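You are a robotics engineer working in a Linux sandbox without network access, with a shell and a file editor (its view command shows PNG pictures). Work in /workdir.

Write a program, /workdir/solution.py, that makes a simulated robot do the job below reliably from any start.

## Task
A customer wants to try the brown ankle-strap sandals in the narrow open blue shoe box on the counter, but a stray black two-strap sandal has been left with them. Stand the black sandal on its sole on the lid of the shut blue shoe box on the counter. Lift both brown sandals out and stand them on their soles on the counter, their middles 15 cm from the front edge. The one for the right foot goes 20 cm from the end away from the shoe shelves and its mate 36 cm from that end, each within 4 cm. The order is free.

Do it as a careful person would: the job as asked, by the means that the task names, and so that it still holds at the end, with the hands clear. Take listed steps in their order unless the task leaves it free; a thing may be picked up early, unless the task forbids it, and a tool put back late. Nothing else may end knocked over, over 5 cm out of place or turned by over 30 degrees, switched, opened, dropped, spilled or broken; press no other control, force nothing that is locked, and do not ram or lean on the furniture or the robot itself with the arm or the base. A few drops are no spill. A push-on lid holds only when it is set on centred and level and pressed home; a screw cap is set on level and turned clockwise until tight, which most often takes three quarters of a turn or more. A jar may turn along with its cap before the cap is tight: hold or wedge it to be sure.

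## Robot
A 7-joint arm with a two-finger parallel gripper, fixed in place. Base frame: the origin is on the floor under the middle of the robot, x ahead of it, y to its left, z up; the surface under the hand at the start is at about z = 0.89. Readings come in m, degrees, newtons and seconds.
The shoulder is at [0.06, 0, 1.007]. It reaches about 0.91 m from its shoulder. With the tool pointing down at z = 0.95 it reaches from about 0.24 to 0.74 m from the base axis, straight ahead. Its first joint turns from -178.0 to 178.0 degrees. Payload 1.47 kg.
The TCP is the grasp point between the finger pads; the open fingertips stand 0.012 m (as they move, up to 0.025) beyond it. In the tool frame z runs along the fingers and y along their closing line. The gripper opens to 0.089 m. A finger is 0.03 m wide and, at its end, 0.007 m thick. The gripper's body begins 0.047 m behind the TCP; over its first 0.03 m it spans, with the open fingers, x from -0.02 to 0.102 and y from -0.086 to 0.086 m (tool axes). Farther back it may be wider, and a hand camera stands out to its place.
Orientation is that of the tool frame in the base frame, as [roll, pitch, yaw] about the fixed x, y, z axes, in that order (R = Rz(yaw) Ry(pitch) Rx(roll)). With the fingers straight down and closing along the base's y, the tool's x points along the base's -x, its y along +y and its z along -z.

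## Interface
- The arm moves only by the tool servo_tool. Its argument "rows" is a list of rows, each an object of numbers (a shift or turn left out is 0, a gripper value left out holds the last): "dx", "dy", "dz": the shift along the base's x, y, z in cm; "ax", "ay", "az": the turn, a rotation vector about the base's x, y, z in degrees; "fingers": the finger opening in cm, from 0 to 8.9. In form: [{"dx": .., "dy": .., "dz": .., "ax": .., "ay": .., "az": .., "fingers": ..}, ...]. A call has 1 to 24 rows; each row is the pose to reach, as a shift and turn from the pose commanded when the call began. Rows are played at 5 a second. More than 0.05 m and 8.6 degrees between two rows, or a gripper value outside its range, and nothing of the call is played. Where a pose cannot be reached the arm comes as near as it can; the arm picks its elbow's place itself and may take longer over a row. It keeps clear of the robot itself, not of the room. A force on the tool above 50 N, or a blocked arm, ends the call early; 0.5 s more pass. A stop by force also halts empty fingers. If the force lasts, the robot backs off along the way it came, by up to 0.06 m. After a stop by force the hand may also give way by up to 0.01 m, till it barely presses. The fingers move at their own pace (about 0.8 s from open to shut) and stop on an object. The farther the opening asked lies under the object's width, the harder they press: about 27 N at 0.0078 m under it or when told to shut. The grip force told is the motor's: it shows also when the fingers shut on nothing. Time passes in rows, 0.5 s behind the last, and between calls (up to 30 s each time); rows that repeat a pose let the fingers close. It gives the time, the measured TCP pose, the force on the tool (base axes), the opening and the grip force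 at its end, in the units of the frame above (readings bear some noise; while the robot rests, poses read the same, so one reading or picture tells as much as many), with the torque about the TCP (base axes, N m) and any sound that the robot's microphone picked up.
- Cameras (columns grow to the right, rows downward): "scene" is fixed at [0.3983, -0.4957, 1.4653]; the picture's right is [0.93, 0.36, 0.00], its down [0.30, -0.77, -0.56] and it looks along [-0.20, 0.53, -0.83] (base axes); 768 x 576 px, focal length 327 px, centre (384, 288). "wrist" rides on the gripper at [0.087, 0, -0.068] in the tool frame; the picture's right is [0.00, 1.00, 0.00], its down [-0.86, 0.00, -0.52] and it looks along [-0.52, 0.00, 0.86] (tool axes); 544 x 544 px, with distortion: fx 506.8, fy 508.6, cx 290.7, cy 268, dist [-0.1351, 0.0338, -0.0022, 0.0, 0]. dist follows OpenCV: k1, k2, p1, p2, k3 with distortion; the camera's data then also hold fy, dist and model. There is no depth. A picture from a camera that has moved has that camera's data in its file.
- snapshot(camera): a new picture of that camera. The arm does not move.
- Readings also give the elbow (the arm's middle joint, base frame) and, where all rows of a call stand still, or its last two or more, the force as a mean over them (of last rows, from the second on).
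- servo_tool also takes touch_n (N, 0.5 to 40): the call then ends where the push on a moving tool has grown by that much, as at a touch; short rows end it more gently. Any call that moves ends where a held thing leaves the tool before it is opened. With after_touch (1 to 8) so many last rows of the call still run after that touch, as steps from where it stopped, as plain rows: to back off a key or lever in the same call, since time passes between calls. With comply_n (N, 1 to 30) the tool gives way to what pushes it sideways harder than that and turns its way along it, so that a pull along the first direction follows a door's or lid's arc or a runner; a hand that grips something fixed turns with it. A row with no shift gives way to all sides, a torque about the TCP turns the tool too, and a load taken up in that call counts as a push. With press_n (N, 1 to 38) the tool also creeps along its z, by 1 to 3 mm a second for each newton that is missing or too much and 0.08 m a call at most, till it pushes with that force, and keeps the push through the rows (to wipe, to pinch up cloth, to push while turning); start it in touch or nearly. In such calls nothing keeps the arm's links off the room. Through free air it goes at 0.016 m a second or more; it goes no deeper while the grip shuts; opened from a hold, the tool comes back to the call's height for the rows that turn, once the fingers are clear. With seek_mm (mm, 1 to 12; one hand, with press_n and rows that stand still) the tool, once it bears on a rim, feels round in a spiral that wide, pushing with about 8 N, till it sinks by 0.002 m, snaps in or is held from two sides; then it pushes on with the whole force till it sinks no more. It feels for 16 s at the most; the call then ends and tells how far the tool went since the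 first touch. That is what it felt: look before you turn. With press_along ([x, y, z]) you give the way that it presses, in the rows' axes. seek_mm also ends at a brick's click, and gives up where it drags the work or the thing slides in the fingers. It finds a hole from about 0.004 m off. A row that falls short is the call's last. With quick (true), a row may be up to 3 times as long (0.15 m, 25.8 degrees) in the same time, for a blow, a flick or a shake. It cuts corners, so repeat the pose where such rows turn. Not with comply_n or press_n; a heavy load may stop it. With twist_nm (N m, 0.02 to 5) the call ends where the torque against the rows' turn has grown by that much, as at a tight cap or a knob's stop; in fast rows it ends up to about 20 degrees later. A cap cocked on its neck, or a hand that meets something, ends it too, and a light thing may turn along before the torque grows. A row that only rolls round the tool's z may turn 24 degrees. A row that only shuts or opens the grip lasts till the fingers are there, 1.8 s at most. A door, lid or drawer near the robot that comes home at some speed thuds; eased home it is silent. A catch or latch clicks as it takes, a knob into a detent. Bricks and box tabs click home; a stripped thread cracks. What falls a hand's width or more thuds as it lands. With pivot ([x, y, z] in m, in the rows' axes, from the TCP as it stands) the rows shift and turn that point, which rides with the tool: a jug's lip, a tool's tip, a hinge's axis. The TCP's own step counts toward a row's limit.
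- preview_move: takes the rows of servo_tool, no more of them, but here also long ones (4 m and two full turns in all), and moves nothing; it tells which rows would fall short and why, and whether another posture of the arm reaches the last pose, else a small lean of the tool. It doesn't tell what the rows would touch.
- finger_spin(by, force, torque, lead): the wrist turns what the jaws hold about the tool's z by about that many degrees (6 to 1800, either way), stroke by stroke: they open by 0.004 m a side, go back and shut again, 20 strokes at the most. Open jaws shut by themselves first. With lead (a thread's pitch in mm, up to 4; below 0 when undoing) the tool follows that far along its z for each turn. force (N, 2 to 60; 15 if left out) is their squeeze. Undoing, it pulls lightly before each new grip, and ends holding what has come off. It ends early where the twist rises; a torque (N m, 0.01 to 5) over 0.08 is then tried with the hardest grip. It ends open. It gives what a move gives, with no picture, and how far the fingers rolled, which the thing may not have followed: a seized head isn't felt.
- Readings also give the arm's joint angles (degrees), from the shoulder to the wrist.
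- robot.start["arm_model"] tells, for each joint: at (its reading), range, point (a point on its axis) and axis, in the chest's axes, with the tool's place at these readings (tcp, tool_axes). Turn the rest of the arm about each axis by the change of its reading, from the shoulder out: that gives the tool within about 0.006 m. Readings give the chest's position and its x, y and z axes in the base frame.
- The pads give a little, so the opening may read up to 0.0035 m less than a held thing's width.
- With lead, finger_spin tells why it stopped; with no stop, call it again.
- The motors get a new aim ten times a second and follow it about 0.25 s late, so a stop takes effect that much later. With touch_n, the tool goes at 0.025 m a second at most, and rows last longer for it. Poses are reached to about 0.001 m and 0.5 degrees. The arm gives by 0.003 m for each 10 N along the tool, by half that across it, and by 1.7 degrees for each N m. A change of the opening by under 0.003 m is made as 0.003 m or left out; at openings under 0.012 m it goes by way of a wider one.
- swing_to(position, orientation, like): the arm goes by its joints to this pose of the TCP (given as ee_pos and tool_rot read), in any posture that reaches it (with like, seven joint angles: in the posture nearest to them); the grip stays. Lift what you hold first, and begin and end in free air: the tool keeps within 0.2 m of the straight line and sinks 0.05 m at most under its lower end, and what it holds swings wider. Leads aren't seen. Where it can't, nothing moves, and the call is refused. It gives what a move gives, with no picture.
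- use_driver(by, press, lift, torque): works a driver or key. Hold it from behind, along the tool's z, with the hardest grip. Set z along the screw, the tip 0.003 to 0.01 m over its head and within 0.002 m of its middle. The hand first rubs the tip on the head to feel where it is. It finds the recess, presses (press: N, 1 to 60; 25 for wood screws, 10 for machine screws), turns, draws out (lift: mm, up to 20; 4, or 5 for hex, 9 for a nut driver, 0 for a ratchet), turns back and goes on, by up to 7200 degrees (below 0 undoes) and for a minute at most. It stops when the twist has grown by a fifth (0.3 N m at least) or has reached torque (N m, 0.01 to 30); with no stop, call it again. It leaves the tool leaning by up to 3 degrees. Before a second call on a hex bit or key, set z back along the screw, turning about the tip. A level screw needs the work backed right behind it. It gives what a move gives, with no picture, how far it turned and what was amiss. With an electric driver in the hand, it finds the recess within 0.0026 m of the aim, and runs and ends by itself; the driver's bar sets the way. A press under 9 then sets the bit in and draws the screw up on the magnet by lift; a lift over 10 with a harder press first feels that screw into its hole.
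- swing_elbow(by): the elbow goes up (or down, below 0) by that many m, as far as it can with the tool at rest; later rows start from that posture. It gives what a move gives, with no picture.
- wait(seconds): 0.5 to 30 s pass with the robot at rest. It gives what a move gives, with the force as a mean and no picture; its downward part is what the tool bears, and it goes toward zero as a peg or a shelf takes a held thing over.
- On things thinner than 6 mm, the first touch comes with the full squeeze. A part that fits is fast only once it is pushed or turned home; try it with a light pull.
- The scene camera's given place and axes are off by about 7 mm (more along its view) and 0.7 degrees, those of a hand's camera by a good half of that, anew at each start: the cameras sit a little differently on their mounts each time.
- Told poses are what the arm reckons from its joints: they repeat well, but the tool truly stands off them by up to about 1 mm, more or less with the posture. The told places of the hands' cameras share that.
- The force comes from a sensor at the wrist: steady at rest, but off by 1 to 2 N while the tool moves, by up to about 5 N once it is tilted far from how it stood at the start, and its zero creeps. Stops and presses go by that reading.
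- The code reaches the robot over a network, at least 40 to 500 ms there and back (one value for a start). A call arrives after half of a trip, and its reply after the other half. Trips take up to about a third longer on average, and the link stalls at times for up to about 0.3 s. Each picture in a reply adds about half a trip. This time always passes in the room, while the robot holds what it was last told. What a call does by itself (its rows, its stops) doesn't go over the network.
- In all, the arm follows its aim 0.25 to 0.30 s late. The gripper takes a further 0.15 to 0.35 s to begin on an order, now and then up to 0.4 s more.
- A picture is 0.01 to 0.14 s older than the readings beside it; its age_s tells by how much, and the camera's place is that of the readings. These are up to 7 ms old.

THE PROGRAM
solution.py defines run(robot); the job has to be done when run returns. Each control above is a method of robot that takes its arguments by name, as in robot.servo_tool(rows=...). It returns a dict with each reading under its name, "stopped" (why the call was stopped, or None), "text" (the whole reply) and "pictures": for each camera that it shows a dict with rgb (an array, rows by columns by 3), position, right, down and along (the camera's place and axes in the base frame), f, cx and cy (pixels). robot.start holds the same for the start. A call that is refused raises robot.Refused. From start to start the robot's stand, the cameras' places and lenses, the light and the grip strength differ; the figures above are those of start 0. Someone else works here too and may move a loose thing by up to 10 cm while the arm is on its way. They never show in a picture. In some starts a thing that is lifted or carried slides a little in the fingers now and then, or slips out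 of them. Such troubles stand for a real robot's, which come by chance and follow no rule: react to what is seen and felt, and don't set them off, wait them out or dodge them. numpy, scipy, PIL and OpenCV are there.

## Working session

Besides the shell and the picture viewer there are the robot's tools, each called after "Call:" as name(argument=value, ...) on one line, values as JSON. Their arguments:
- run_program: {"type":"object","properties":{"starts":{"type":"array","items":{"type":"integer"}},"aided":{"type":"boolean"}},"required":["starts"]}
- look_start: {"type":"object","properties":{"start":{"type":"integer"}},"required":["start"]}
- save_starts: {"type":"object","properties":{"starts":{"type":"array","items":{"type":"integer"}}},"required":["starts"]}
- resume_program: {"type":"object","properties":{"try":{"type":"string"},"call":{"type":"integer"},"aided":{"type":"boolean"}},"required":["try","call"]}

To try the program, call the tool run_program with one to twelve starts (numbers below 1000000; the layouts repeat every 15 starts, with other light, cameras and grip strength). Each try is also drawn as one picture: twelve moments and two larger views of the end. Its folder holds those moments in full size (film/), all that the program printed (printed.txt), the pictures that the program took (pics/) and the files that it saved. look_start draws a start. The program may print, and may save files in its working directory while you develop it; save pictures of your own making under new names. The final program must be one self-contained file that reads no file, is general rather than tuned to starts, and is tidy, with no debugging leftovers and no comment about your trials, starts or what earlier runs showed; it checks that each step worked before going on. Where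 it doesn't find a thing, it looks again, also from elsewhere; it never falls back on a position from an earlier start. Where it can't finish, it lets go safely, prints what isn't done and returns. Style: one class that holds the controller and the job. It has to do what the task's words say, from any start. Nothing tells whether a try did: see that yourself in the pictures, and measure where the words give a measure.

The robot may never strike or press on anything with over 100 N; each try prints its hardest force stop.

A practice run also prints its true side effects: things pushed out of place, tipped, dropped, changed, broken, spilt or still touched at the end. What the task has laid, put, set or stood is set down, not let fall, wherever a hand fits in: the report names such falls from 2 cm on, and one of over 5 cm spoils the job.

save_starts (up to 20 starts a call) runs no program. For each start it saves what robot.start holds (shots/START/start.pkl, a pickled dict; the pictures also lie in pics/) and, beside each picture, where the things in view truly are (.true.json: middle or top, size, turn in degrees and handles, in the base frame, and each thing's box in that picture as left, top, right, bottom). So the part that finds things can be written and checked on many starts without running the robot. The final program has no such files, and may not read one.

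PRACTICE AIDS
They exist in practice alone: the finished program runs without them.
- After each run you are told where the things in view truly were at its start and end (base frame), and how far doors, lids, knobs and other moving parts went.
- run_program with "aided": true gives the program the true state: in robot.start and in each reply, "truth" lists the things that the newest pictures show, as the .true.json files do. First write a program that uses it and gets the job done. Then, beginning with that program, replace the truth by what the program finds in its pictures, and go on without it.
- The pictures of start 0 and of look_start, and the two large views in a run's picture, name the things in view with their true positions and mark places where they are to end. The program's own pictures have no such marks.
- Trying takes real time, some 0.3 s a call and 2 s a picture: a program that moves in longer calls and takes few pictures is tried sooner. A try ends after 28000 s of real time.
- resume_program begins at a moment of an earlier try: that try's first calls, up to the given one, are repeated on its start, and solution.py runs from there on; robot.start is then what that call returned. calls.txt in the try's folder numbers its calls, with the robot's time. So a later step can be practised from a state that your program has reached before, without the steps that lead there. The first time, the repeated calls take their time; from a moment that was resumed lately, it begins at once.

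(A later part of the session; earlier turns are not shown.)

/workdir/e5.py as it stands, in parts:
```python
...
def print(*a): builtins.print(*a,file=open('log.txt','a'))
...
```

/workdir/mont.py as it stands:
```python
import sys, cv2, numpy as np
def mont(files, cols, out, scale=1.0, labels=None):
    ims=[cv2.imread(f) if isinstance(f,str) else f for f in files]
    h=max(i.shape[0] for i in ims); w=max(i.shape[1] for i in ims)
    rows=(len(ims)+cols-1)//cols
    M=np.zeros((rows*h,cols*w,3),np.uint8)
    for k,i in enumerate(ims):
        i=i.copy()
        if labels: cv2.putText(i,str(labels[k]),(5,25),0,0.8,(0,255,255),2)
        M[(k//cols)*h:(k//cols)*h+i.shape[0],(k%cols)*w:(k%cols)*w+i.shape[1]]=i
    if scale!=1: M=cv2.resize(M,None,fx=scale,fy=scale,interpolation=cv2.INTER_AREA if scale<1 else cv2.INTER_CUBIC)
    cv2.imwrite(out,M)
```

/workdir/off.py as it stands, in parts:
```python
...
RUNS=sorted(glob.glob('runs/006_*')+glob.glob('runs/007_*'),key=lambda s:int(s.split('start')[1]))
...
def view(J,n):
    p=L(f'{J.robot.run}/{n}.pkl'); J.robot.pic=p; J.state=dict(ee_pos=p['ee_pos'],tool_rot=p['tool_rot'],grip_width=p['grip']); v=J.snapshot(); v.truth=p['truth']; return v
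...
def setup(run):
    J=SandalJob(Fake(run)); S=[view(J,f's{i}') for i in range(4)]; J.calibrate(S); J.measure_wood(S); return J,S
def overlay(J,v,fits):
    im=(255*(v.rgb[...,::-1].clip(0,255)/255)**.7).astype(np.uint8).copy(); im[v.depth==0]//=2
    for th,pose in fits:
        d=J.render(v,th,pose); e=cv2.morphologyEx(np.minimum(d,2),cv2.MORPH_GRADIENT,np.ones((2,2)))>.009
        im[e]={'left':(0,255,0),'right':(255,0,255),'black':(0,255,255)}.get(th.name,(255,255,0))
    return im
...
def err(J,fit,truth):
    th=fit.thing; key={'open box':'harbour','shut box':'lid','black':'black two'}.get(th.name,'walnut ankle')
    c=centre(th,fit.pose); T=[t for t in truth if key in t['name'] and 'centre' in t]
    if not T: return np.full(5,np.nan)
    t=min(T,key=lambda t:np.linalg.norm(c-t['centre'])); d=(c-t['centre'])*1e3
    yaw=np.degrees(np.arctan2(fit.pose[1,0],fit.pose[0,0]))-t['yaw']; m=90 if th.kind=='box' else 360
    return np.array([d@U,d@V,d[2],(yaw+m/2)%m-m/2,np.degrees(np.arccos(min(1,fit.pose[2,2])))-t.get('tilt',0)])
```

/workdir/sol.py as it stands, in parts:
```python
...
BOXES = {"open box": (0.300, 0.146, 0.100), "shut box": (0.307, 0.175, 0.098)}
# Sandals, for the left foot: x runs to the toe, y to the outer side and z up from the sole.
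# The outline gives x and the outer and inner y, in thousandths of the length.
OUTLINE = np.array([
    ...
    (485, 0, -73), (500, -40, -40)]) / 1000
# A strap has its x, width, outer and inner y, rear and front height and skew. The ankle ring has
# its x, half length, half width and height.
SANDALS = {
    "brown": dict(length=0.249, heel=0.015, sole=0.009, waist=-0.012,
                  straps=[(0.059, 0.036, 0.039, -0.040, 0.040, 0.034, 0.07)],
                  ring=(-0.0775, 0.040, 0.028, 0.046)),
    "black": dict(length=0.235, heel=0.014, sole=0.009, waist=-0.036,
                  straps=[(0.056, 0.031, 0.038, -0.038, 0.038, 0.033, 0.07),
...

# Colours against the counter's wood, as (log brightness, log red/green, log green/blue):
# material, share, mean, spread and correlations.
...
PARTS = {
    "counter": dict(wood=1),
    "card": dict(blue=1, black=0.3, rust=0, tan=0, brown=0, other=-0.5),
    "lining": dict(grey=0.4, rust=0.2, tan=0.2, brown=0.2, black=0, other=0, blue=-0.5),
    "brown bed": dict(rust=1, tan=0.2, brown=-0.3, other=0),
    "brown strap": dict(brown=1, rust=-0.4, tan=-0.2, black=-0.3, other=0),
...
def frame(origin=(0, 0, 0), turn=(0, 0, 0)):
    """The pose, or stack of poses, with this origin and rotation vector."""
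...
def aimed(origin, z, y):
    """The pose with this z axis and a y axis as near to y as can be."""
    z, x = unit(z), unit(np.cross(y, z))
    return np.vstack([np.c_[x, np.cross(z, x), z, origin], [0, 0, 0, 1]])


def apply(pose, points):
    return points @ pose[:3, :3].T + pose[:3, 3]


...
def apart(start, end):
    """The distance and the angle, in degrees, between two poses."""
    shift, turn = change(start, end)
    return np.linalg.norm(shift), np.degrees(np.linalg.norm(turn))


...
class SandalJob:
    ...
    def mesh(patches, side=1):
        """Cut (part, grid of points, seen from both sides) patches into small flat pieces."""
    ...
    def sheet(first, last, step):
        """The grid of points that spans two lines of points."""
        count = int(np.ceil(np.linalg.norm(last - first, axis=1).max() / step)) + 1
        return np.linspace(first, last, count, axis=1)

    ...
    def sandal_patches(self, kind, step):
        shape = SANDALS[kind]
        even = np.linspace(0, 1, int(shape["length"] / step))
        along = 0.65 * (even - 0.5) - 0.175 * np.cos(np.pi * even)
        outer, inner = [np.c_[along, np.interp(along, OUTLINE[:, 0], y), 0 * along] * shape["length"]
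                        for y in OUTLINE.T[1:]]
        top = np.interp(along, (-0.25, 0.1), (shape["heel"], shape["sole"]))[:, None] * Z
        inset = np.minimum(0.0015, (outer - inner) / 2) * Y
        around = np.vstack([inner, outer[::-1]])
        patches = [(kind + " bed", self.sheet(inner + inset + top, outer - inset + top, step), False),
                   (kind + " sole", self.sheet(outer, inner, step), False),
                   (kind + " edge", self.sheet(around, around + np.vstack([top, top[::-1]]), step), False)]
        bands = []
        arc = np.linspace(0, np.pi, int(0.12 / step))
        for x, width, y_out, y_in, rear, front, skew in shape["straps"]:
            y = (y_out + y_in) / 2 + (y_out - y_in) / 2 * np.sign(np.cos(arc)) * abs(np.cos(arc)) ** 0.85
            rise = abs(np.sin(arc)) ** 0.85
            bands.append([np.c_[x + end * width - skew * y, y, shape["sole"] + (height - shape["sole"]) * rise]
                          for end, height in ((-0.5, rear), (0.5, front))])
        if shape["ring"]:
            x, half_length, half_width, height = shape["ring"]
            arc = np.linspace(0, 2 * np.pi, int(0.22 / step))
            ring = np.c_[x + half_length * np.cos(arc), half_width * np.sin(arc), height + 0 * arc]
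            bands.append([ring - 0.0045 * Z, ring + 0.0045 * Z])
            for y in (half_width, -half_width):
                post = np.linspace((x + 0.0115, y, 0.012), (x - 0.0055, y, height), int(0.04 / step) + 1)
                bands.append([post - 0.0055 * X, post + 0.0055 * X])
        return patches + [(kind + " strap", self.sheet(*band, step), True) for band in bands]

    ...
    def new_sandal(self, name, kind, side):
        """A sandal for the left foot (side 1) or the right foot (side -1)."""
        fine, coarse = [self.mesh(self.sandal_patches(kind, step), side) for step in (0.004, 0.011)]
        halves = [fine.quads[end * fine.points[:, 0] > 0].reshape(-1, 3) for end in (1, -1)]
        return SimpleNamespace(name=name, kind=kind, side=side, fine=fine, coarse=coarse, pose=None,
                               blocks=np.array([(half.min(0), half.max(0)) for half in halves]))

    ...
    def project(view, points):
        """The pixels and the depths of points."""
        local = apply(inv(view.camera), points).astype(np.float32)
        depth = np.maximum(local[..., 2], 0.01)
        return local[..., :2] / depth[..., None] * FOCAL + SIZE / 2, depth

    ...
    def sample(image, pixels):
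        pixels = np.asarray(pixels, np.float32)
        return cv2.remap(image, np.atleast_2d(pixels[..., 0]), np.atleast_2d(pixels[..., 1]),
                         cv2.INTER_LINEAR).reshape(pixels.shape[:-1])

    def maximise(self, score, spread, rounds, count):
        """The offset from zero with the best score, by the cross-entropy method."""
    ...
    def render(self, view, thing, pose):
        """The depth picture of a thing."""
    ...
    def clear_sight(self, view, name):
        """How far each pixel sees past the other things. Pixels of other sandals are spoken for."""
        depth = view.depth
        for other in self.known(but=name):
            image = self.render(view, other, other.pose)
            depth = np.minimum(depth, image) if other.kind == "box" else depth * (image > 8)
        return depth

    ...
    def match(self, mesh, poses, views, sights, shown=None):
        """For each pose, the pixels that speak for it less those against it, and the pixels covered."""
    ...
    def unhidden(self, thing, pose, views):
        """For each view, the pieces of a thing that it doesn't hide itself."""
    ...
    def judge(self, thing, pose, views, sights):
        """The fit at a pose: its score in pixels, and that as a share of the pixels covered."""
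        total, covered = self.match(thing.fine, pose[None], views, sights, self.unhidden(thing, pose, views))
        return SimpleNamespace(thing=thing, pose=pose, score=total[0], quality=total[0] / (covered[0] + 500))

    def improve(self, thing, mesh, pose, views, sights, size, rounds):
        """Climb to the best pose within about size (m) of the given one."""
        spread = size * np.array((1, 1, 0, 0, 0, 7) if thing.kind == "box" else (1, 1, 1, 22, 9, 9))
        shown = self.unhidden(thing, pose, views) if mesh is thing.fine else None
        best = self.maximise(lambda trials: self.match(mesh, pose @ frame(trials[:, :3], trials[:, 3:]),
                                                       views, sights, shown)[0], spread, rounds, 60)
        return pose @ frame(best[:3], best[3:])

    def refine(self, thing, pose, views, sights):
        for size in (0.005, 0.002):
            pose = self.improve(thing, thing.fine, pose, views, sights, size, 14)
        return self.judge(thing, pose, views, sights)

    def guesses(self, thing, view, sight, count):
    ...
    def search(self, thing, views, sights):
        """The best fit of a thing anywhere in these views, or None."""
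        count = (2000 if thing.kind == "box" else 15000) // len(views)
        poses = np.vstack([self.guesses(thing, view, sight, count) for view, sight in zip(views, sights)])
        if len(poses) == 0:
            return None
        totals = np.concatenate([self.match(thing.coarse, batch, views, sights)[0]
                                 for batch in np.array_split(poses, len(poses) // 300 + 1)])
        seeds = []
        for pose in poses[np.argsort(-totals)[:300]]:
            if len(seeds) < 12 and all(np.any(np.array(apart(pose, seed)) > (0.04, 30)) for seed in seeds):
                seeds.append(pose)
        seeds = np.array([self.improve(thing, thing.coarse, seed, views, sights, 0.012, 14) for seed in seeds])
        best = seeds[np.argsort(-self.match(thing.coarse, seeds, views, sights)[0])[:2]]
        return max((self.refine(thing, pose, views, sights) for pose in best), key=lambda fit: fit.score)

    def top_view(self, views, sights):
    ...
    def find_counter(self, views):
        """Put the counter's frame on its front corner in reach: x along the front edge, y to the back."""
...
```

```bash
cd /workdir && cat > t.py <<'E'
from off import *
ims=[]
r=RUNS[7]
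J,S=setup(r); J.find_counter(S); T=J.things
def si(vs,n): return [J.clear_sight(v,n) for v in vs]
for n in BOXES: T[n].pose=J.search(T[n],S,si(S,n)).pose
K=[view(J,n) for n in ('k0','k1')]; f=J.search(T['black'],K,si(K,'black'))
k2=view(J,'k2'); ims+=[overlay(J,v,[(T['black'],f.pose)]) for v in (K[0],k2)]
K=[view(J,'k3')]; p=frame(.028*Z-.004*V)@f.pose; f=J.refine(T['black'],p,K,si(K,'black')); print(err(J,f,K[0].truth),f.quality); ims.append(overlay(J,K[0],[(T['black'],f.pose)]))
A=[view(J,n) for n in ('Aa','Ab')]; f=J.search(T['left'],A,si(A,'left'))
ims+=[overlay(J,v,[(T['left'],f.pose)]) for v in (view(J,'A0'),)]
K=[view(J,'A1')]; p=frame(.115*Z)@f.pose; f=J.refine(T['left'],p,K,si(K,'left')); print(err(J,f,K[0].truth),f.quality); ims.append(overlay(J,K[0],[(T['left'],f.pose)]))
A=[view(J,n) for n in ('e0','e1','e2')]; f=J.search(T['right'],A,si(A,'right')); ims.append(overlay(J,A[2],[(T['right'],f.pose)]))
mont(ims,3,'v/a.png')
E
python t.py; for s in 006_start2 006_start6 007_start10; do grep -E "^(shut|k3|k4|over|A1|A2|B1|B2|carry|touch)" runs/$s/log.txt | cut -c1-150; echo; done
```

```text
[-0.0589 -1.4189  0.2441  1.1549  6.2143] 0.6472876502936951
[-4.3841 -2.476  -3.5305  1.8154  0.1995] 0.6471988079571038


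shut 32.6 w 0.0615 24.4 Fz 3.7 b 0.611 0.188 0.126 y-136 t0 | w 0.568 0.190 0.041 y135 t88 | w 0.651 0.190 0.041 y135 t88
k3 34.0 w 0.0615 23.9 Fz -1.5 b 0.610 0.187 0.155 y-136 t0 | w 0.568 0.190 0.041 y135 t88 | w 0.651 0.190 0.041 y135 t88
over 37.0 w 0.0612 22.5 Fz -1.3 b 0.833 0.131 0.152 y-134 t1 | w 0.568 0.190 0.041 y135 t88 | w 0.651 0.190 0.041 y135 t88
k4 40.5 w 0.0612 22.7 Fz -1.4 b 0.826 0.130 0.152 y-44 t1 | w 0.568 0.190 0.041 y135 t88 | w 0.651 0.190 0.041 y135 t88
shut 71.6 w 0.0332 21.7 Fz -0.5 b 0.826 0.131 0.124 y-44 t0 | w 0.565 0.193 0.047 y134 t87 | w 0.648 0.191 0.041 y134 t88
A1 74.2 w 0.0325 25.2 Fz -2.4 b 0.826 0.131 0.124 y-44 t0 | w 0.565 0.194 0.158 y134 t87 | w 0.648 0.191 0.041 y134 t88
carry 77.2 w 0.0325 24.5 Fz -3.0 b 0.826 0.131 0.124 y-44 t0 | w 0.411 0.146 0.159 y134 t87 | w 0.648 0.191 0.041 y134 t88
A2 80.3 w 0.0325 24.6 Fz -0.2 b 0.826 0.131 0.124 y-44 t0 | w 0.352 0.144 0.096 y132 t9 | w 0.648 0.191 0.041 y134 t88
touch 86.1 w 0.032 24.4 Fz 0.1 b 0.826 0.131 0.124 y-44 t0 | w 0.351 0.145 0.031 y131 t2 | w 0.648 0.191 0.041 y134 t88
shut 115.1 w 0.0337 21.2 Fz 1.8 b 0.826 0.131 0.124 y-44 t0 | w 0.350 0.144 0.026 y131 t0 | w 0.651 0.194 0.045 y137 t89
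B1 118.6 w 0.0332 27.6 Fz -1.3 b 0.826 0.131 0.124 y-44 t0 | w 0.350 0.144 0.026 y131 t0 | w 0.650 0.191 0.144 y140 t76
carry 121.6 w 0.0332 27.2 Fz -1.2 b 0.826 0.131 0.124 y-44 t0 | w 0.350 0.144 0.026 y131 t0 | w 0.429 0.143 0.146 y140 t76
B2 125.0 w 0.0328 27.8 Fz -3.7 b 0.826 0.131 0.124 y-44 t0 | w 0.350 0.144 0.026 y131 t0 | w 0.193 0.141 0.089 y131 t9
touch 130.2 w 0.0325 28.3 Fz -3.5 b 0.826 0.131 0.124 y-44 t0 | w 0.350 0.144 0.026 y131 t0 | w 0.194 0.142 0.038 y134 t9
grep: runs/006_start2/log.txt: No such file or directory
grep: runs/006_start6/log.txt: No such file or directory
```

View /workdir/v/a.png

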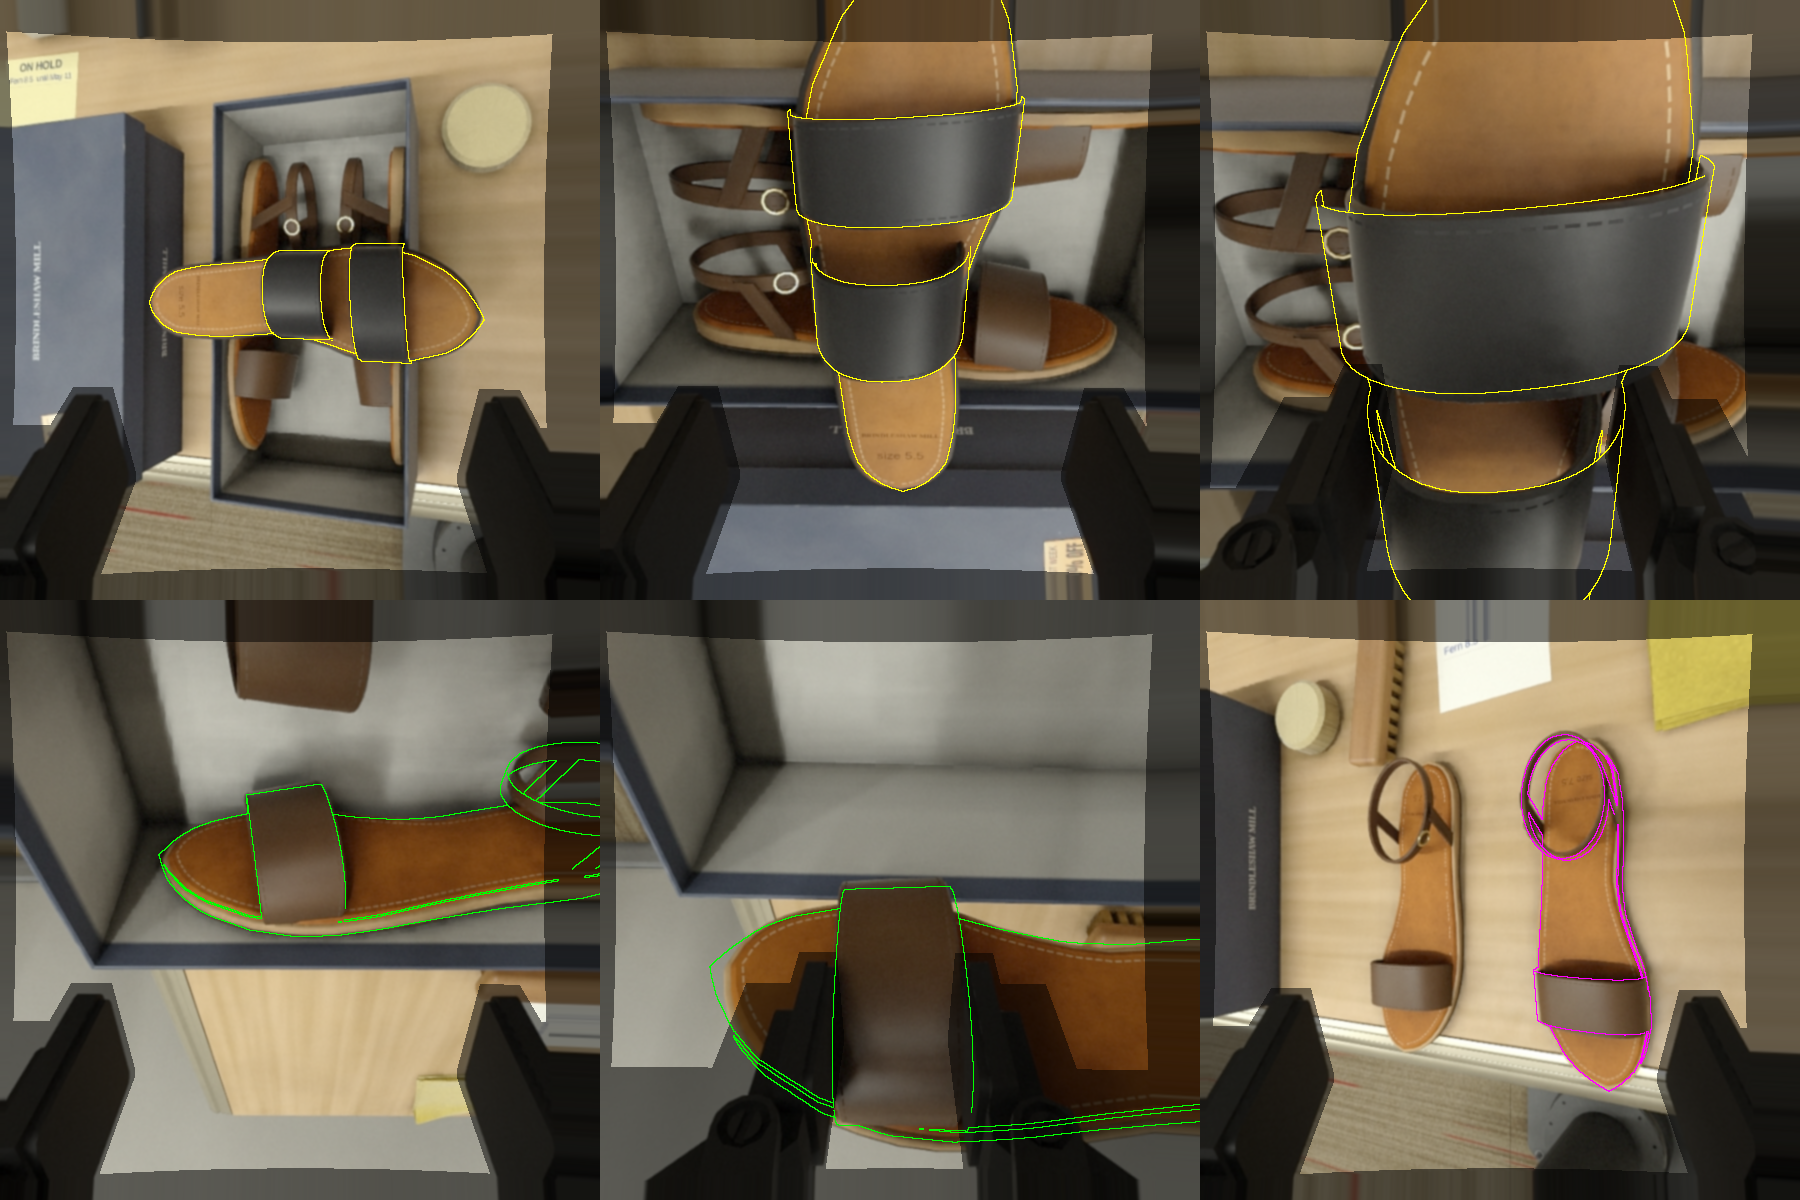

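```bash
cd /workdir && python - <<'E'
import re,numpy as np
s=open('sol.py').read()
import sol
phi=np.linspace(0,np.pi,13); x=-.5*np.cos(phi); p0=np.arccos(-2*sol.OUTLINE[:,0])
o=[np.round(np.interp(phi,p0,sol.OUTLINE[:,k])*1000).astype(int).tolist() for k in (1,2)]
a=s.index('# The outline gives x'); b=s.index('# A strap has its x')
s=s[:a]+f'''# The outline gives the outer and the inner y in thousandths of the length, at x = -cos(0..180) / 2.
OUTLINE = np.array([{tuple(o[0])},
                    {tuple(o[1])}]) / 1000
'''+s[b:]
s=s.replace('''        outer, inner = [np.c_[along, np.interp(along, OUTLINE[:, 0], y), 0 * along] * shape["length"]
                        for y in OUTLINE.T[1:]]
        top = np.interp(along, (-0.25, 0.1), (shape["heel"], shape["sole"]))[:, None] * Z
        inset = np.minimum(0.0015, (outer - inner) / 2) * Y
        around = np.vstack([inner, outer[::-1]])
        patches = [(kind + " bed", self.sheet(inner + inset + top, outer - inset + top, step), False),
                   (kind + " sole", self.sheet(outer, inner, step), False),
                   (kind + " edge", self.sheet(around, around + np.vstack([top, top[::-1]]), step), False)]
''','''        phase, spring = np.arccos(np.clip(-2 * along, -1, 1)), np.interp(along, (0.25, 0.5), (0, shape["toe"]))
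        outer, inner = [np.c_[along, np.interp(phase, np.linspace(0, np.pi, len(y)), y), 0 * along]
                        * shape["length"] + spring[:, None] * Z for y in OUTLINE]
        top = np.interp(along, (-0.25, 0.1), (shape["heel"], shape["sole"]))[:, None] * Z
        inset = np.minimum(shape["border"], (outer - inner) / 2) * Y
        shorter = (1 - 2 * shape["border"] / shape["length"], 1, 1)
        bed = (inner + inset + top) * shorter, (outer - inset + top) * shorter
        rings = [np.vstack([a, b[::-1]]) for a, b in ((inner, outer), (inner + top, outer + top), bed)]
        patches = [(kind + " bed", self.sheet(*bed, step), False),
                   (kind + " sole", self.sheet(outer, inner, step), False),
                   (kind + " edge", self.sheet(*rings[:2], step), False),
                   (kind + " edge", self.sheet(*rings[1:], step), False)]
''')
s=s.replace('heel=0.015, sole=0.009, waist','heel=0.015, sole=0.009, toe=0.002, border=0.0015, waist').replace('heel=0.014, sole=0.009, waist','heel=0.014, sole=0.009, toe=0.002, border=0.0025, waist')
open('sol.py','w').write(s)
E
cat > shape_fit.py <<'E'
from off import *
import copy
cv2.setNumThreads(1)
SETS=[]
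for r in RUNS[::3]:
    J,S=setup(r); J.find_counter(S); T=J.things
    si=lambda vs,n:[J.clear_sight(v,n) for v in vs]
    for n in BOXES: T[n].pose=J.search(T[n],S,si(S,n)).pose
    def add(n,names,flat,init=None):
        vs=[view(J,k) for k in names]; s=si(vs,n); f=J.search(T[n],vs,s) if init is None else J.refine(T[n],init,vs,s)
        for v in vs: v.rgb=None
        SETS.append(SimpleNamespace(J=J,n=n,vs=vs,s=s,pose=f.pose,flat=flat)); return f.pose
    p=add('black',('k0','k1','k2'),.99)
    p=add('left',('Aa','Ab','A0'),None); add('right',('Ba','Bb','B0'),None)
    T['right'].pose=add('right',('e0','e1','e2'),.89); add('left',('e0','e1','e2'),.89)
def rebuild(J,n):
    t=J.things[n]; new=J.new_sandal(n,t.kind,t.side); return new
def repose():
    for s in SETS:
        th=rebuild(s.J,s.n); s.pose=s.J.refine(th,s.pose,s.vs,s.s).pose
        if s.flat:
            print(s.n[0],np.round([(s.pose[2,3]-s.flat)*1e3,np.degrees(s.pose[2,0]),np.degrees(s.pose[2,1])*th.side],1),end=' ')
            p=aimed(s.pose[:3,3],Z,s.pose[:3,1]); p[2,3]=s.flat+.0005
            sh=s.J.unhidden(th,p,s.vs); b=s.J.maximise(lambda t:s.J.match(th.fine,p@frame(t[:,:3],t[:,3:]),s.vs,s.s,sh)[0],np.array([.002,.002,.0003,0,0,.01]),10,60); s.pose=p@frame(b[:3],b[3:])
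        s.near=[cv2.dilate(s.J.render(v,th,s.pose),np.ones((3,3))) for v in s.vs]
    print()
def total(kinds):
    tot=0; M={}
    for s in SETS:
        t=s.J.things[s.n]
        if t.kind not in kinds: continue
        if s.n not in M: M[s.n]=s.J.mesh(s.J.sandal_patches(t.kind,.002),t.side)
        m=M[s.n]; sh=[]
        for v,near in zip(s.vs,s.near):
            px,d=s.J.project(v,apply(s.pose,m.points)); sh.append(d<s.J.sample(near,px)+.005)
        tot+=s.J.match(m,s.pose[None],s.vs,s.s,sh)[0][0]
    return tot
for k in SANDALS:
    SANDALS[k]['straps']=[list(x) for x in SANDALS[k]['straps']]
    if SANDALS[k]['ring']: SANDALS[k]['ring']=list(SANDALS[k]['ring'])
P=[]
for k,d in SANDALS.items():
    P+=[(d,q,.001 if q!='border' else .0005,(k,)) for q in ('length','heel','sole','toe','border')]
    for st in d['straps']: P+=[(st,i,.001 if i<6 else .015,(k,)) for i in range(7)]
    if d['ring']: P+=[(d['ring'],i,.001,(k,)) for i in range(4)]
P+=[(OUTLINE,(j,i),.003,('brown','black')) for j in range(2) for i in range(1,12)]+[(OUTLINE,(slice(None),i),.006,('brown','black')) for i in (0,12)]
for it in range(4):
    repose()
    for o,k,h,kinds in P:
        x=copy.copy(o[k]); f=[]
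        for d in (-1,0,1): o[k]=x+d*h; f.append(total(kinds))
        c=f[0]+f[2]-2*f[1]; d=np.clip((f[0]-f[2])/(2*c),-1,1) if c<0 else np.sign(f[2]-f[0])
        o[k]=x+d*h
    print(it,total(('brown',)),total(('black',)))
    for k,d in SANDALS.items(): print(k,{q:np.round(v,4).tolist() for q,v in d.items() if v is not None})
    print((OUTLINE*1000).round().astype(int).tolist(),flush=True)
repose()
E
export OMP_NUM_THREADS=1 OPENBLAS_NUM_THREADS=1; time python shape_fit.py
```

```text
b [ 1.3 -0.6  2. ] r [-1.  -0.9  2.6] l [0.1 0.4 0.9] b [ 0.1 -1.6 -4.2] r [ 0.1 -0.7  2.6] l [ 0.2 -0.2  1.4] b [ 0.7 -1.6 -2.3] r [ 0.  -0.4  2.7] l [0.4 0.2 1.7] b [ 1.1  0.1 -2.5] r [ 0.6 -1.4  2.7] l [ 0.8 -0.2  0.8] b [ 0.2 -0.1  3.5] r [ 0.5 -0.7  2.1] l [ 1.3 -0.3  0.5] b [-10.   25.6  19. ] r [ 0.7 -1.2  2.8] l [ 0.1 -0.4  1. ] 
0 1367577.44140625 508094.92578125
brown {'length': 0.2492, 'heel': 0.014, 'sole': 0.008, 'toe': 0.0021, 'border': 0.001, 'waist': -0.012, 'straps': [[0.0597, 0.037, 0.038, -0.0402, 0.041, 0.0331, 0.0812]], 'ring': [-0.0783, 0.039, 0.0279, 0.0468]}
black {'length': 0.236, 'heel': 0.015, 'sole': 0.009, 'toe': 0.001, 'border': 0.002, 'waist': -0.036, 'straps': [[0.056, 0.0308, 0.037, -0.038, 0.0382, 0.032, 0.064], [0.0066, 0.0341, 0.033, -0.0246, 0.05, 0.044, 0.043]]}
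[[-6, 38, 81, 107, 114, 124, 137, 154, 151, 121, 66, 1, -46], [-6, -57, -98, -112, -114, -103, -107, -143, -165, -156, -125, -73, -46]]
b [1.6 0.7 2.8] r [-0.9 -0.2  2.4] l [0.  0.3 1.6] b [0.9 0.2 3.6] r [-0.1 -0.5  1.7] l [-0.1 -0.   1.9] b [2.8 0.1 1.1] r [0.1 0.1 2.3] l [0.1 0.3 2.5] b [ 1.9  0.4 -3. ] r [ 0.5 -0.7  2.4] l [ 0.7 -0.4  1.5] b [0.6 1.2 3.8] r [0.5 0.1 2.2] l [1.  0.1 0.9] b [ -4.1   9.3 -20.2] r [ 0.5 -0.8  1.7] l [ 0.3 -0.4  2.2] 
1 1392570.26953125 518712.29296875
brown {'length': 0.2483, 'heel': 0.013, 'sole': 0.0077, 'toe': 0.0018, 'border': 0.0007, 'waist': -0.012, 'straps': [[0.0601, 0.038, 0.037, -0.0402, 0.0408, 0.0326, 0.0839]], 'ring': [-0.0783, 0.038, 0.0278, 0.047]}
black {'length': 0.2366, 'heel': 0.014, 'sole': 0.008, 'toe': 0.0, 'border': 0.0015, 'waist': -0.036, 'straps': [[0.0564, 0.0307, 0.036, -0.0384, 0.0379, 0.0312, 0.0586], [0.0068, 0.0331, 0.0328, -0.0247, 0.0499, 0.043, 0.0469]]}
[[0, 41, 84, 107, 113, 123, 138, 154, 148, 121, 66, -2, -52], [0, -54, -95, -110, -113, -100, -106, -146, -168, -156, -128, -70, -52]]
b [0.8 0.4 2.7] r [-0.4 -0.2  1.6] l [0.5 0.4 1.5] b [0.9 0.  1.3] r [ 0.2 -0.7  1.3] l [ 0.2 -0.2  1.6] b [2.4 0.  0.6] r [ 0.2 -0.1  1.9] l [0.5 0.3 2. ] b [1.5 1.  2.9] r [ 1.2 -0.6  2.1] l [ 0.9 -0.1  1.4] b [-1.   0.7 -0.9] r [1.  0.  2.2] l [1.2 0.2 1. ] b [ -2.4   8.1 -19.6] r [ 0.9 -0.9  1.2] l [ 0.4 -0.3  1.8] 
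2 1403680.73046875 525215.76953125
brown {'length': 0.2482, 'heel': 0.0125, 'sole': 0.0075, 'toe': 0.0015, 'border': 0.0005, 'waist': -0.012, 'straps': [[0.0602, 0.038, 0.036, -0.0403, 0.0405, 0.0322, 0.0822]], 'ring': [-0.078, 0.0378, 0.0276, 0.0469]}
black {'length': 0.2376, 'heel': 0.013, 'sole': 0.0072, 'toe': 0.0008, 'border': 0.0012, 'waist': -0.036, 'straps': [[0.0565, 0.0305, 0.035, -0.0388, 0.0384, 0.0315, 0.0573], [0.0067, 0.0331, 0.0329, -0.0251, 0.0498, 0.0425, 0.0456]]}
[[4, 44, 87, 106, 112, 122, 139, 154, 147, 120, 65, -5, -58], [4, -51, -94, -109, -112, -97, -104, -148, -168, -156, -128, -70, -58]]
b [2.1 1.2 0.4] r [ 0.3 -0.   1.2] l [0.8 0.4 1.2] b [ 0.6 -0.   1.8] r [ 0.7 -0.7  1.1] l [0.7 0.2 1.9] b [1.  0.5 0.7] r [ 0.6 -0.1  1.4] l [0.9 0.4 1.4] b [2.6 1.5 0.6] r [ 1.3 -0.5  1.4] l [ 1.2 -0.1  1.2] b [ 1.3  1.2 -1.7] r [ 1.3 -0.   2.1] l [1.8 0.2 1. ] b [ -2.2   7.6 -14.3] r [ 1.3 -0.8  0.9] l [ 0.7 -0.3  1.6] 
3 1410766.609375 522814.9296875
brown {'length': 0.2483, 'heel': 0.0125, 'sole': 0.0073, 'toe': 0.001, 'border': 0.0005, 'waist': -0.012, 'straps': [[0.0603, 0.0381, 0.035, -0.0402, 0.0402, 0.0319, 0.0803]], 'ring': [-0.0777, 0.0376, 0.0276, 0.0468]}
black {'length': 0.2366, 'heel': 0.012, 'sole': 0.0074, 'toe': 0.0003, 'border': 0.0008, 'waist': -0.036, 'straps': [[0.0567, 0.0303, 0.034, -0.0388, 0.0384, 0.0325, 0.0639], [0.0067, 0.033, 0.0326, -0.0253, 0.0497, 0.0423, 0.0435]]}
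[[2, 47, 88, 105, 112, 122, 139, 153, 146, 119, 65, -8, -59], [2, -51, -94, -108, -113, -95, -103, -148, -165, -156, -129, -71, -59]]
b [2.2 0.9 0.5] r [0.5 0.2 0.8] l [1.3 0.6 1.1] b [ 0.6 -0.1  0.5] r [ 0.6 -0.2  1.2] l [1.  0.2 1.5] b [ 1.5  0.4 -0.3] r [1.3 0.1 1.8] l [1.6 0.4 0.6] b [2.7 1.  1. ] r [ 1.6 -0.3  1.2] l [1.6 0.1 1.1] b [-1.   0.7 -1.7] r [1.7 0.1 2.1] l [ 2.5 -0.1  0.6] b [-2.2  7.9  1.6] r [ 1.6 -0.6  0.6] l [ 1.3 -0.3  1.2] 
real	2m25.176s
user	2m19.738s
sys	0m1.571s
```

```bash
cd /workdir && python - <<'E'
s=open('sol.py').read()
a=s.index('OUTLINE = np.array'); b=s.index('# Colours against')
s=s[:a]+'''OUTLINE = np.array([(0, 43, 86, 106, 112, 122, 139, 154, 147, 120, 65, -4, -55),
                    (0, -52, -94, -109, -113, -98, -105, -147, -166, -156, -128, -70, -55)]) / 1000
# A strap has its x, width, outer and inner y, rear and front height and skew. The ankle ring has
# its x, half length, half width and height.
SANDALS = {
    "brown": dict(length=0.248, heel=0.013, sole=0.0085, border=0.001, waist=-0.012,
                  straps=[(0.060, 0.037, 0.0365, -0.040, 0.041, 0.033, 0.08)],
                  ring=(-0.078, 0.038, 0.028, 0.047)),
    "black": dict(length=0.236, heel=0.014, sole=0.0085, border=0.0015, waist=-0.036,
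                  straps=[(0.0565, 0.0305, 0.035, -0.0385, 0.0385, 0.032, 0.06),
                          (0.0067, 0.033, 0.033, -0.025, 0.050, 0.043, 0.045)],
                  ring=None),
}

'''+s[b:]
s=s.replace('''        phase, spring = np.arccos(np.clip(-2 * along, -1, 1)), np.interp(along, (0.25, 0.5), (0, shape["toe"]))
        outer, inner = [np.c_[along, np.interp(phase, np.linspace(0, np.pi, len(y)), y), 0 * along]
                        * shape["length"] + spring[:, None] * Z for y in OUTLINE]
''','''        phase = np.arccos(np.clip(-2 * along, -1, 1)) / np.pi
        outer, inner = [np.c_[along, np.interp(phase, np.linspace(0, 1, len(y)), y), 0 * along] * shape["length"]
                        for y in OUTLINE]
''')
s=s.replace('''        for size in (0.005, 0.002):
            pose = self.improve(thing, thing.fine, pose, views, sights, size, 14)
        return self.judge(thing, pose, views, sights)
''','''        """The best fit near a pose."""
        for _ in range(5):
            before, pose = pose, self.improve(thing, thing.fine, pose, views, sights, 0.004, 12)
            if np.all(np.array(apart(before, pose)) < (0.003, 2.5)):
                break
        pose = self.improve(thing, thing.fine, pose, views, sights, 0.0015, 12)
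        return self.judge(thing, pose, views, sights)
''')
open('sol.py','w').write(s)
E
cat > t.py <<'E'
from off import *
from multiprocessing import Pool
def one(r):
    cv2.setNumThreads(1)
    J,S=setup(r); J.find_counter(S); T=J.things; out=[]; tt=time.time()
    def si(vs,n): return [J.clear_sight(v,n) for v in vs]
    for n in BOXES: T[n].pose=J.search(T[n],S,si(S,n)).pose
    def rec(tag,f,vs,extra=0): out.append((tag,np.r_[err(J,f,vs[0].truth),f.quality,f.score/1e3,extra]))
    K=[view(J,n) for n in ('k0','k1','k2')]
    for k in range(3): f=J.search(T['black'],K,si(K,'black')); rec('black3',f,K)
    K=[view(J,n) for n in ('k0','k1')]
    for k in range(2): f=J.search(T['black'],K,si(K,'black')); rec('black2',f,K)
    K=[view(J,'k2')]; s=si(K,'black'); q=J.judge(T['black'],f.pose,K,s).quality; rec('blackpre',J.refine(T['black'],f.pose,K,s),K,q)
    A=[view(J,n) for n in ('Aa','Ab')]; s=si(A,'left')
    f=J.search(T['left'],A,s); g=J.refine(T['right'],f.pose,A,s); rec('left',f,A,g.score/f.score); T['left'].pose=f.pose
    K=[view(J,'A0')]; s=si(K,'left'); q=J.judge(T['left'],f.pose,K,s).quality; f=J.refine(T['left'],f.pose,K,s); rec('leftpre',f,K,q)
    out.append(('time',np.full(8,time.time()-tt)))
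    return out
R=Pool(2).map(one,RUNS)
for i,(tag,_) in enumerate(R[0]):
    a=np.array([r[i][1] for r in R]); print(tag.ljust(9),'mean',np.nanmean(a,0).round(2),'\n     sd',np.nanstd(a,0).round(2),'max',np.nanmax(abs(a),0).round(1),'minq',a[:,5].min().round(2),a[:,7].min().round(2))
E
export OMP_NUM_THREADS=1 OPENBLAS_NUM_THREADS=1; time python t.py
```

```text
black3    mean [-10.44   1.55  -1.25 -33.26   7.75   0.68  91.43   0.  ] 
     sd [20.63  2.47  6.31 69.56 11.5   0.09 15.11  0.  ] max [ 54.4   6.8  15.1 178.3  34.2   0.8 103.4   0. ] minq 0.48 0.0
black3    mean [-16.73   3.19  -3.22 -55.37  12.21   0.65  86.67   0.  ] 
     sd [24.67  4.34  6.89 82.39 14.92  0.11 19.06  0.  ] max [ 56.1  12.1  15.4 178.5  38.5   0.7 104.4   0. ] minq 0.45 0.0
black3    mean [-17.26   1.99  -2.89 -33.21  11.28   0.65  86.55   0.  ] 
     sd [24.99  3.45  7.16 94.22 13.71  0.11 17.91  0.  ] max [ 56.8  11.   15.8 179.8  39.1   0.8 104.1   0. ] minq 0.48 0.0
black2    mean [ 0.05  1.44  1.32  0.25  1.5   0.72 42.24  0.  ] 
     sd [0.97 1.4  0.7  0.14 0.84 0.02 1.39 0.  ] max [ 1.6  5.3  3.2  0.6  3.8  0.8 44.7  0. ] minq 0.68 0.0
black2    mean [ 0.08  1.47  1.36  0.26  1.58  0.72 42.23  0.  ] 
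     sd [0.96 1.33 0.73 0.16 0.88 0.02 1.39 0.  ] max [ 1.6  5.3  3.2  0.6  3.9  0.8 44.7  0. ] minq 0.68 0.0
blackpre  mean [-1.11  0.38  2.75  0.37  2.38  0.74 58.55  0.69] 
     sd [1.1  0.85 1.31 0.21 0.96 0.02 2.64 0.04] max [ 2.3  1.8  4.8  0.7  4.2  0.8 64.   0.8] minq 0.69 0.59
left      mean [ 0.56 -1.31  1.92 -0.53  0.62  0.62 24.24  0.81] 
     sd [1.   1.37 0.82 0.12 0.29 0.01 0.98 0.01] max [ 2.3  3.2  3.2  0.8  1.2  0.7 26.   0.8] minq 0.61 0.81
leftpre   mean [ 0.4  -2.26  1.24 -0.59  0.01  0.79 36.88  0.75] 
     sd [1.   1.11 0.67 0.26 0.35 0.01 1.46 0.03] max [ 1.6  4.4  2.5  1.   0.7  0.8 39.   0.8] minq 0.79 0.69
time      mean [8.61 8.61 8.61 8.61 8.61 8.61 8.61 8.61] 
     sd [0.25 0.25 0.25 0.25 0.25 0.25 0.25 0.25] max [9. 9. 9. 9. 9. 9. 9. 9.] minq 8.07 8.07
real	1m14.035s
user	2m23.210s
sys	0m1.344s
```

```bash
cd /workdir && python - <<'E'
s=open('sol.py').read()
s=s.replace('''        halves = [fine.quads''','''        for x, width, *_ in SANDALS[kind]["straps"]:
            covered = (abs(coarse.points[:, 0] - x) < width / 2) & (coarse.parts == list(PARTS).index(kind + " bed"))
            coarse.areas[covered] = 0
        halves = [fine.quads''')
s=s.replace('''        seeds = np.array([self.improve(thing, thing.coarse, seed, views, sights, 0.012, 14) for seed in seeds])
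        best = seeds[np.argsort(-self.match(thing.coarse, seeds, views, sights)[0])[:2]]
        return max((self.refine(thing, pose, views, sights) for pose in best), key=lambda fit: fit.score)
''','''        rough = [self.judge(thing, self.improve(thing, thing.coarse, seed, views, sights, 0.012, 14), views, sights)
                 for seed in seeds]
        rough.sort(key=lambda fit: -fit.score)
        return max((self.refine(thing, fit.pose, views, sights) for fit in rough[:2]), key=lambda fit: fit.score)
''')
open('sol.py','w').write(s)
E
export OMP_NUM_THREADS=1 OPENBLAS_NUM_THREADS=1; time python t.py | head -10
```

```text
black3    mean [-0.4   0.59  1.55  0.2   2.36  0.72 98.95  0.  ] 
     sd [0.97 1.2  0.77 0.25 1.33 0.02 3.11 0.  ] max [  1.7   3.5   3.3   0.6   5.7   0.8 104.6   0. ] minq 0.68 0.0
black3    mean [-0.38  0.62  1.64  0.2   2.11  0.72 98.98  0.  ] 
     sd [1.   0.86 0.95 0.23 1.   0.02 3.19 0.  ] max [  1.9   2.    3.7   0.6   4.    0.8 104.4   0. ] minq 0.67 0.0
black3    mean [-0.36  0.57  1.67  0.22  2.09  0.72 98.97  0.  ] 
     sd [0.93 1.07 0.74 0.24 1.06 0.02 3.19 0.  ] max [  1.7   3.6   3.3   0.7   4.4   0.8 104.6   0. ] minq 0.68 0.0
black2    mean [ 0.09  1.49  1.28  0.25  1.59  0.72 42.24  0.  ] 
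     sd [1.03 1.48 0.69 0.14 0.79 0.02 1.38 0.  ] max [ 1.7  5.3  3.2  0.5  3.8  0.8 44.7  0. ] minq 0.68 0.0
black2    mean [ 0.07  1.38  1.36  0.24  1.55  0.72 42.23  0.  ] 
     sd [0.96 1.33 0.69 0.15 0.86 0.02 1.39 0.  ] max [ 1.7  5.3  3.1  0.6  3.8  0.8 44.8  0. ] minq 0.68 0.0
real	1m21.550s
user	2m36.642s
sys	0m1.598s
```

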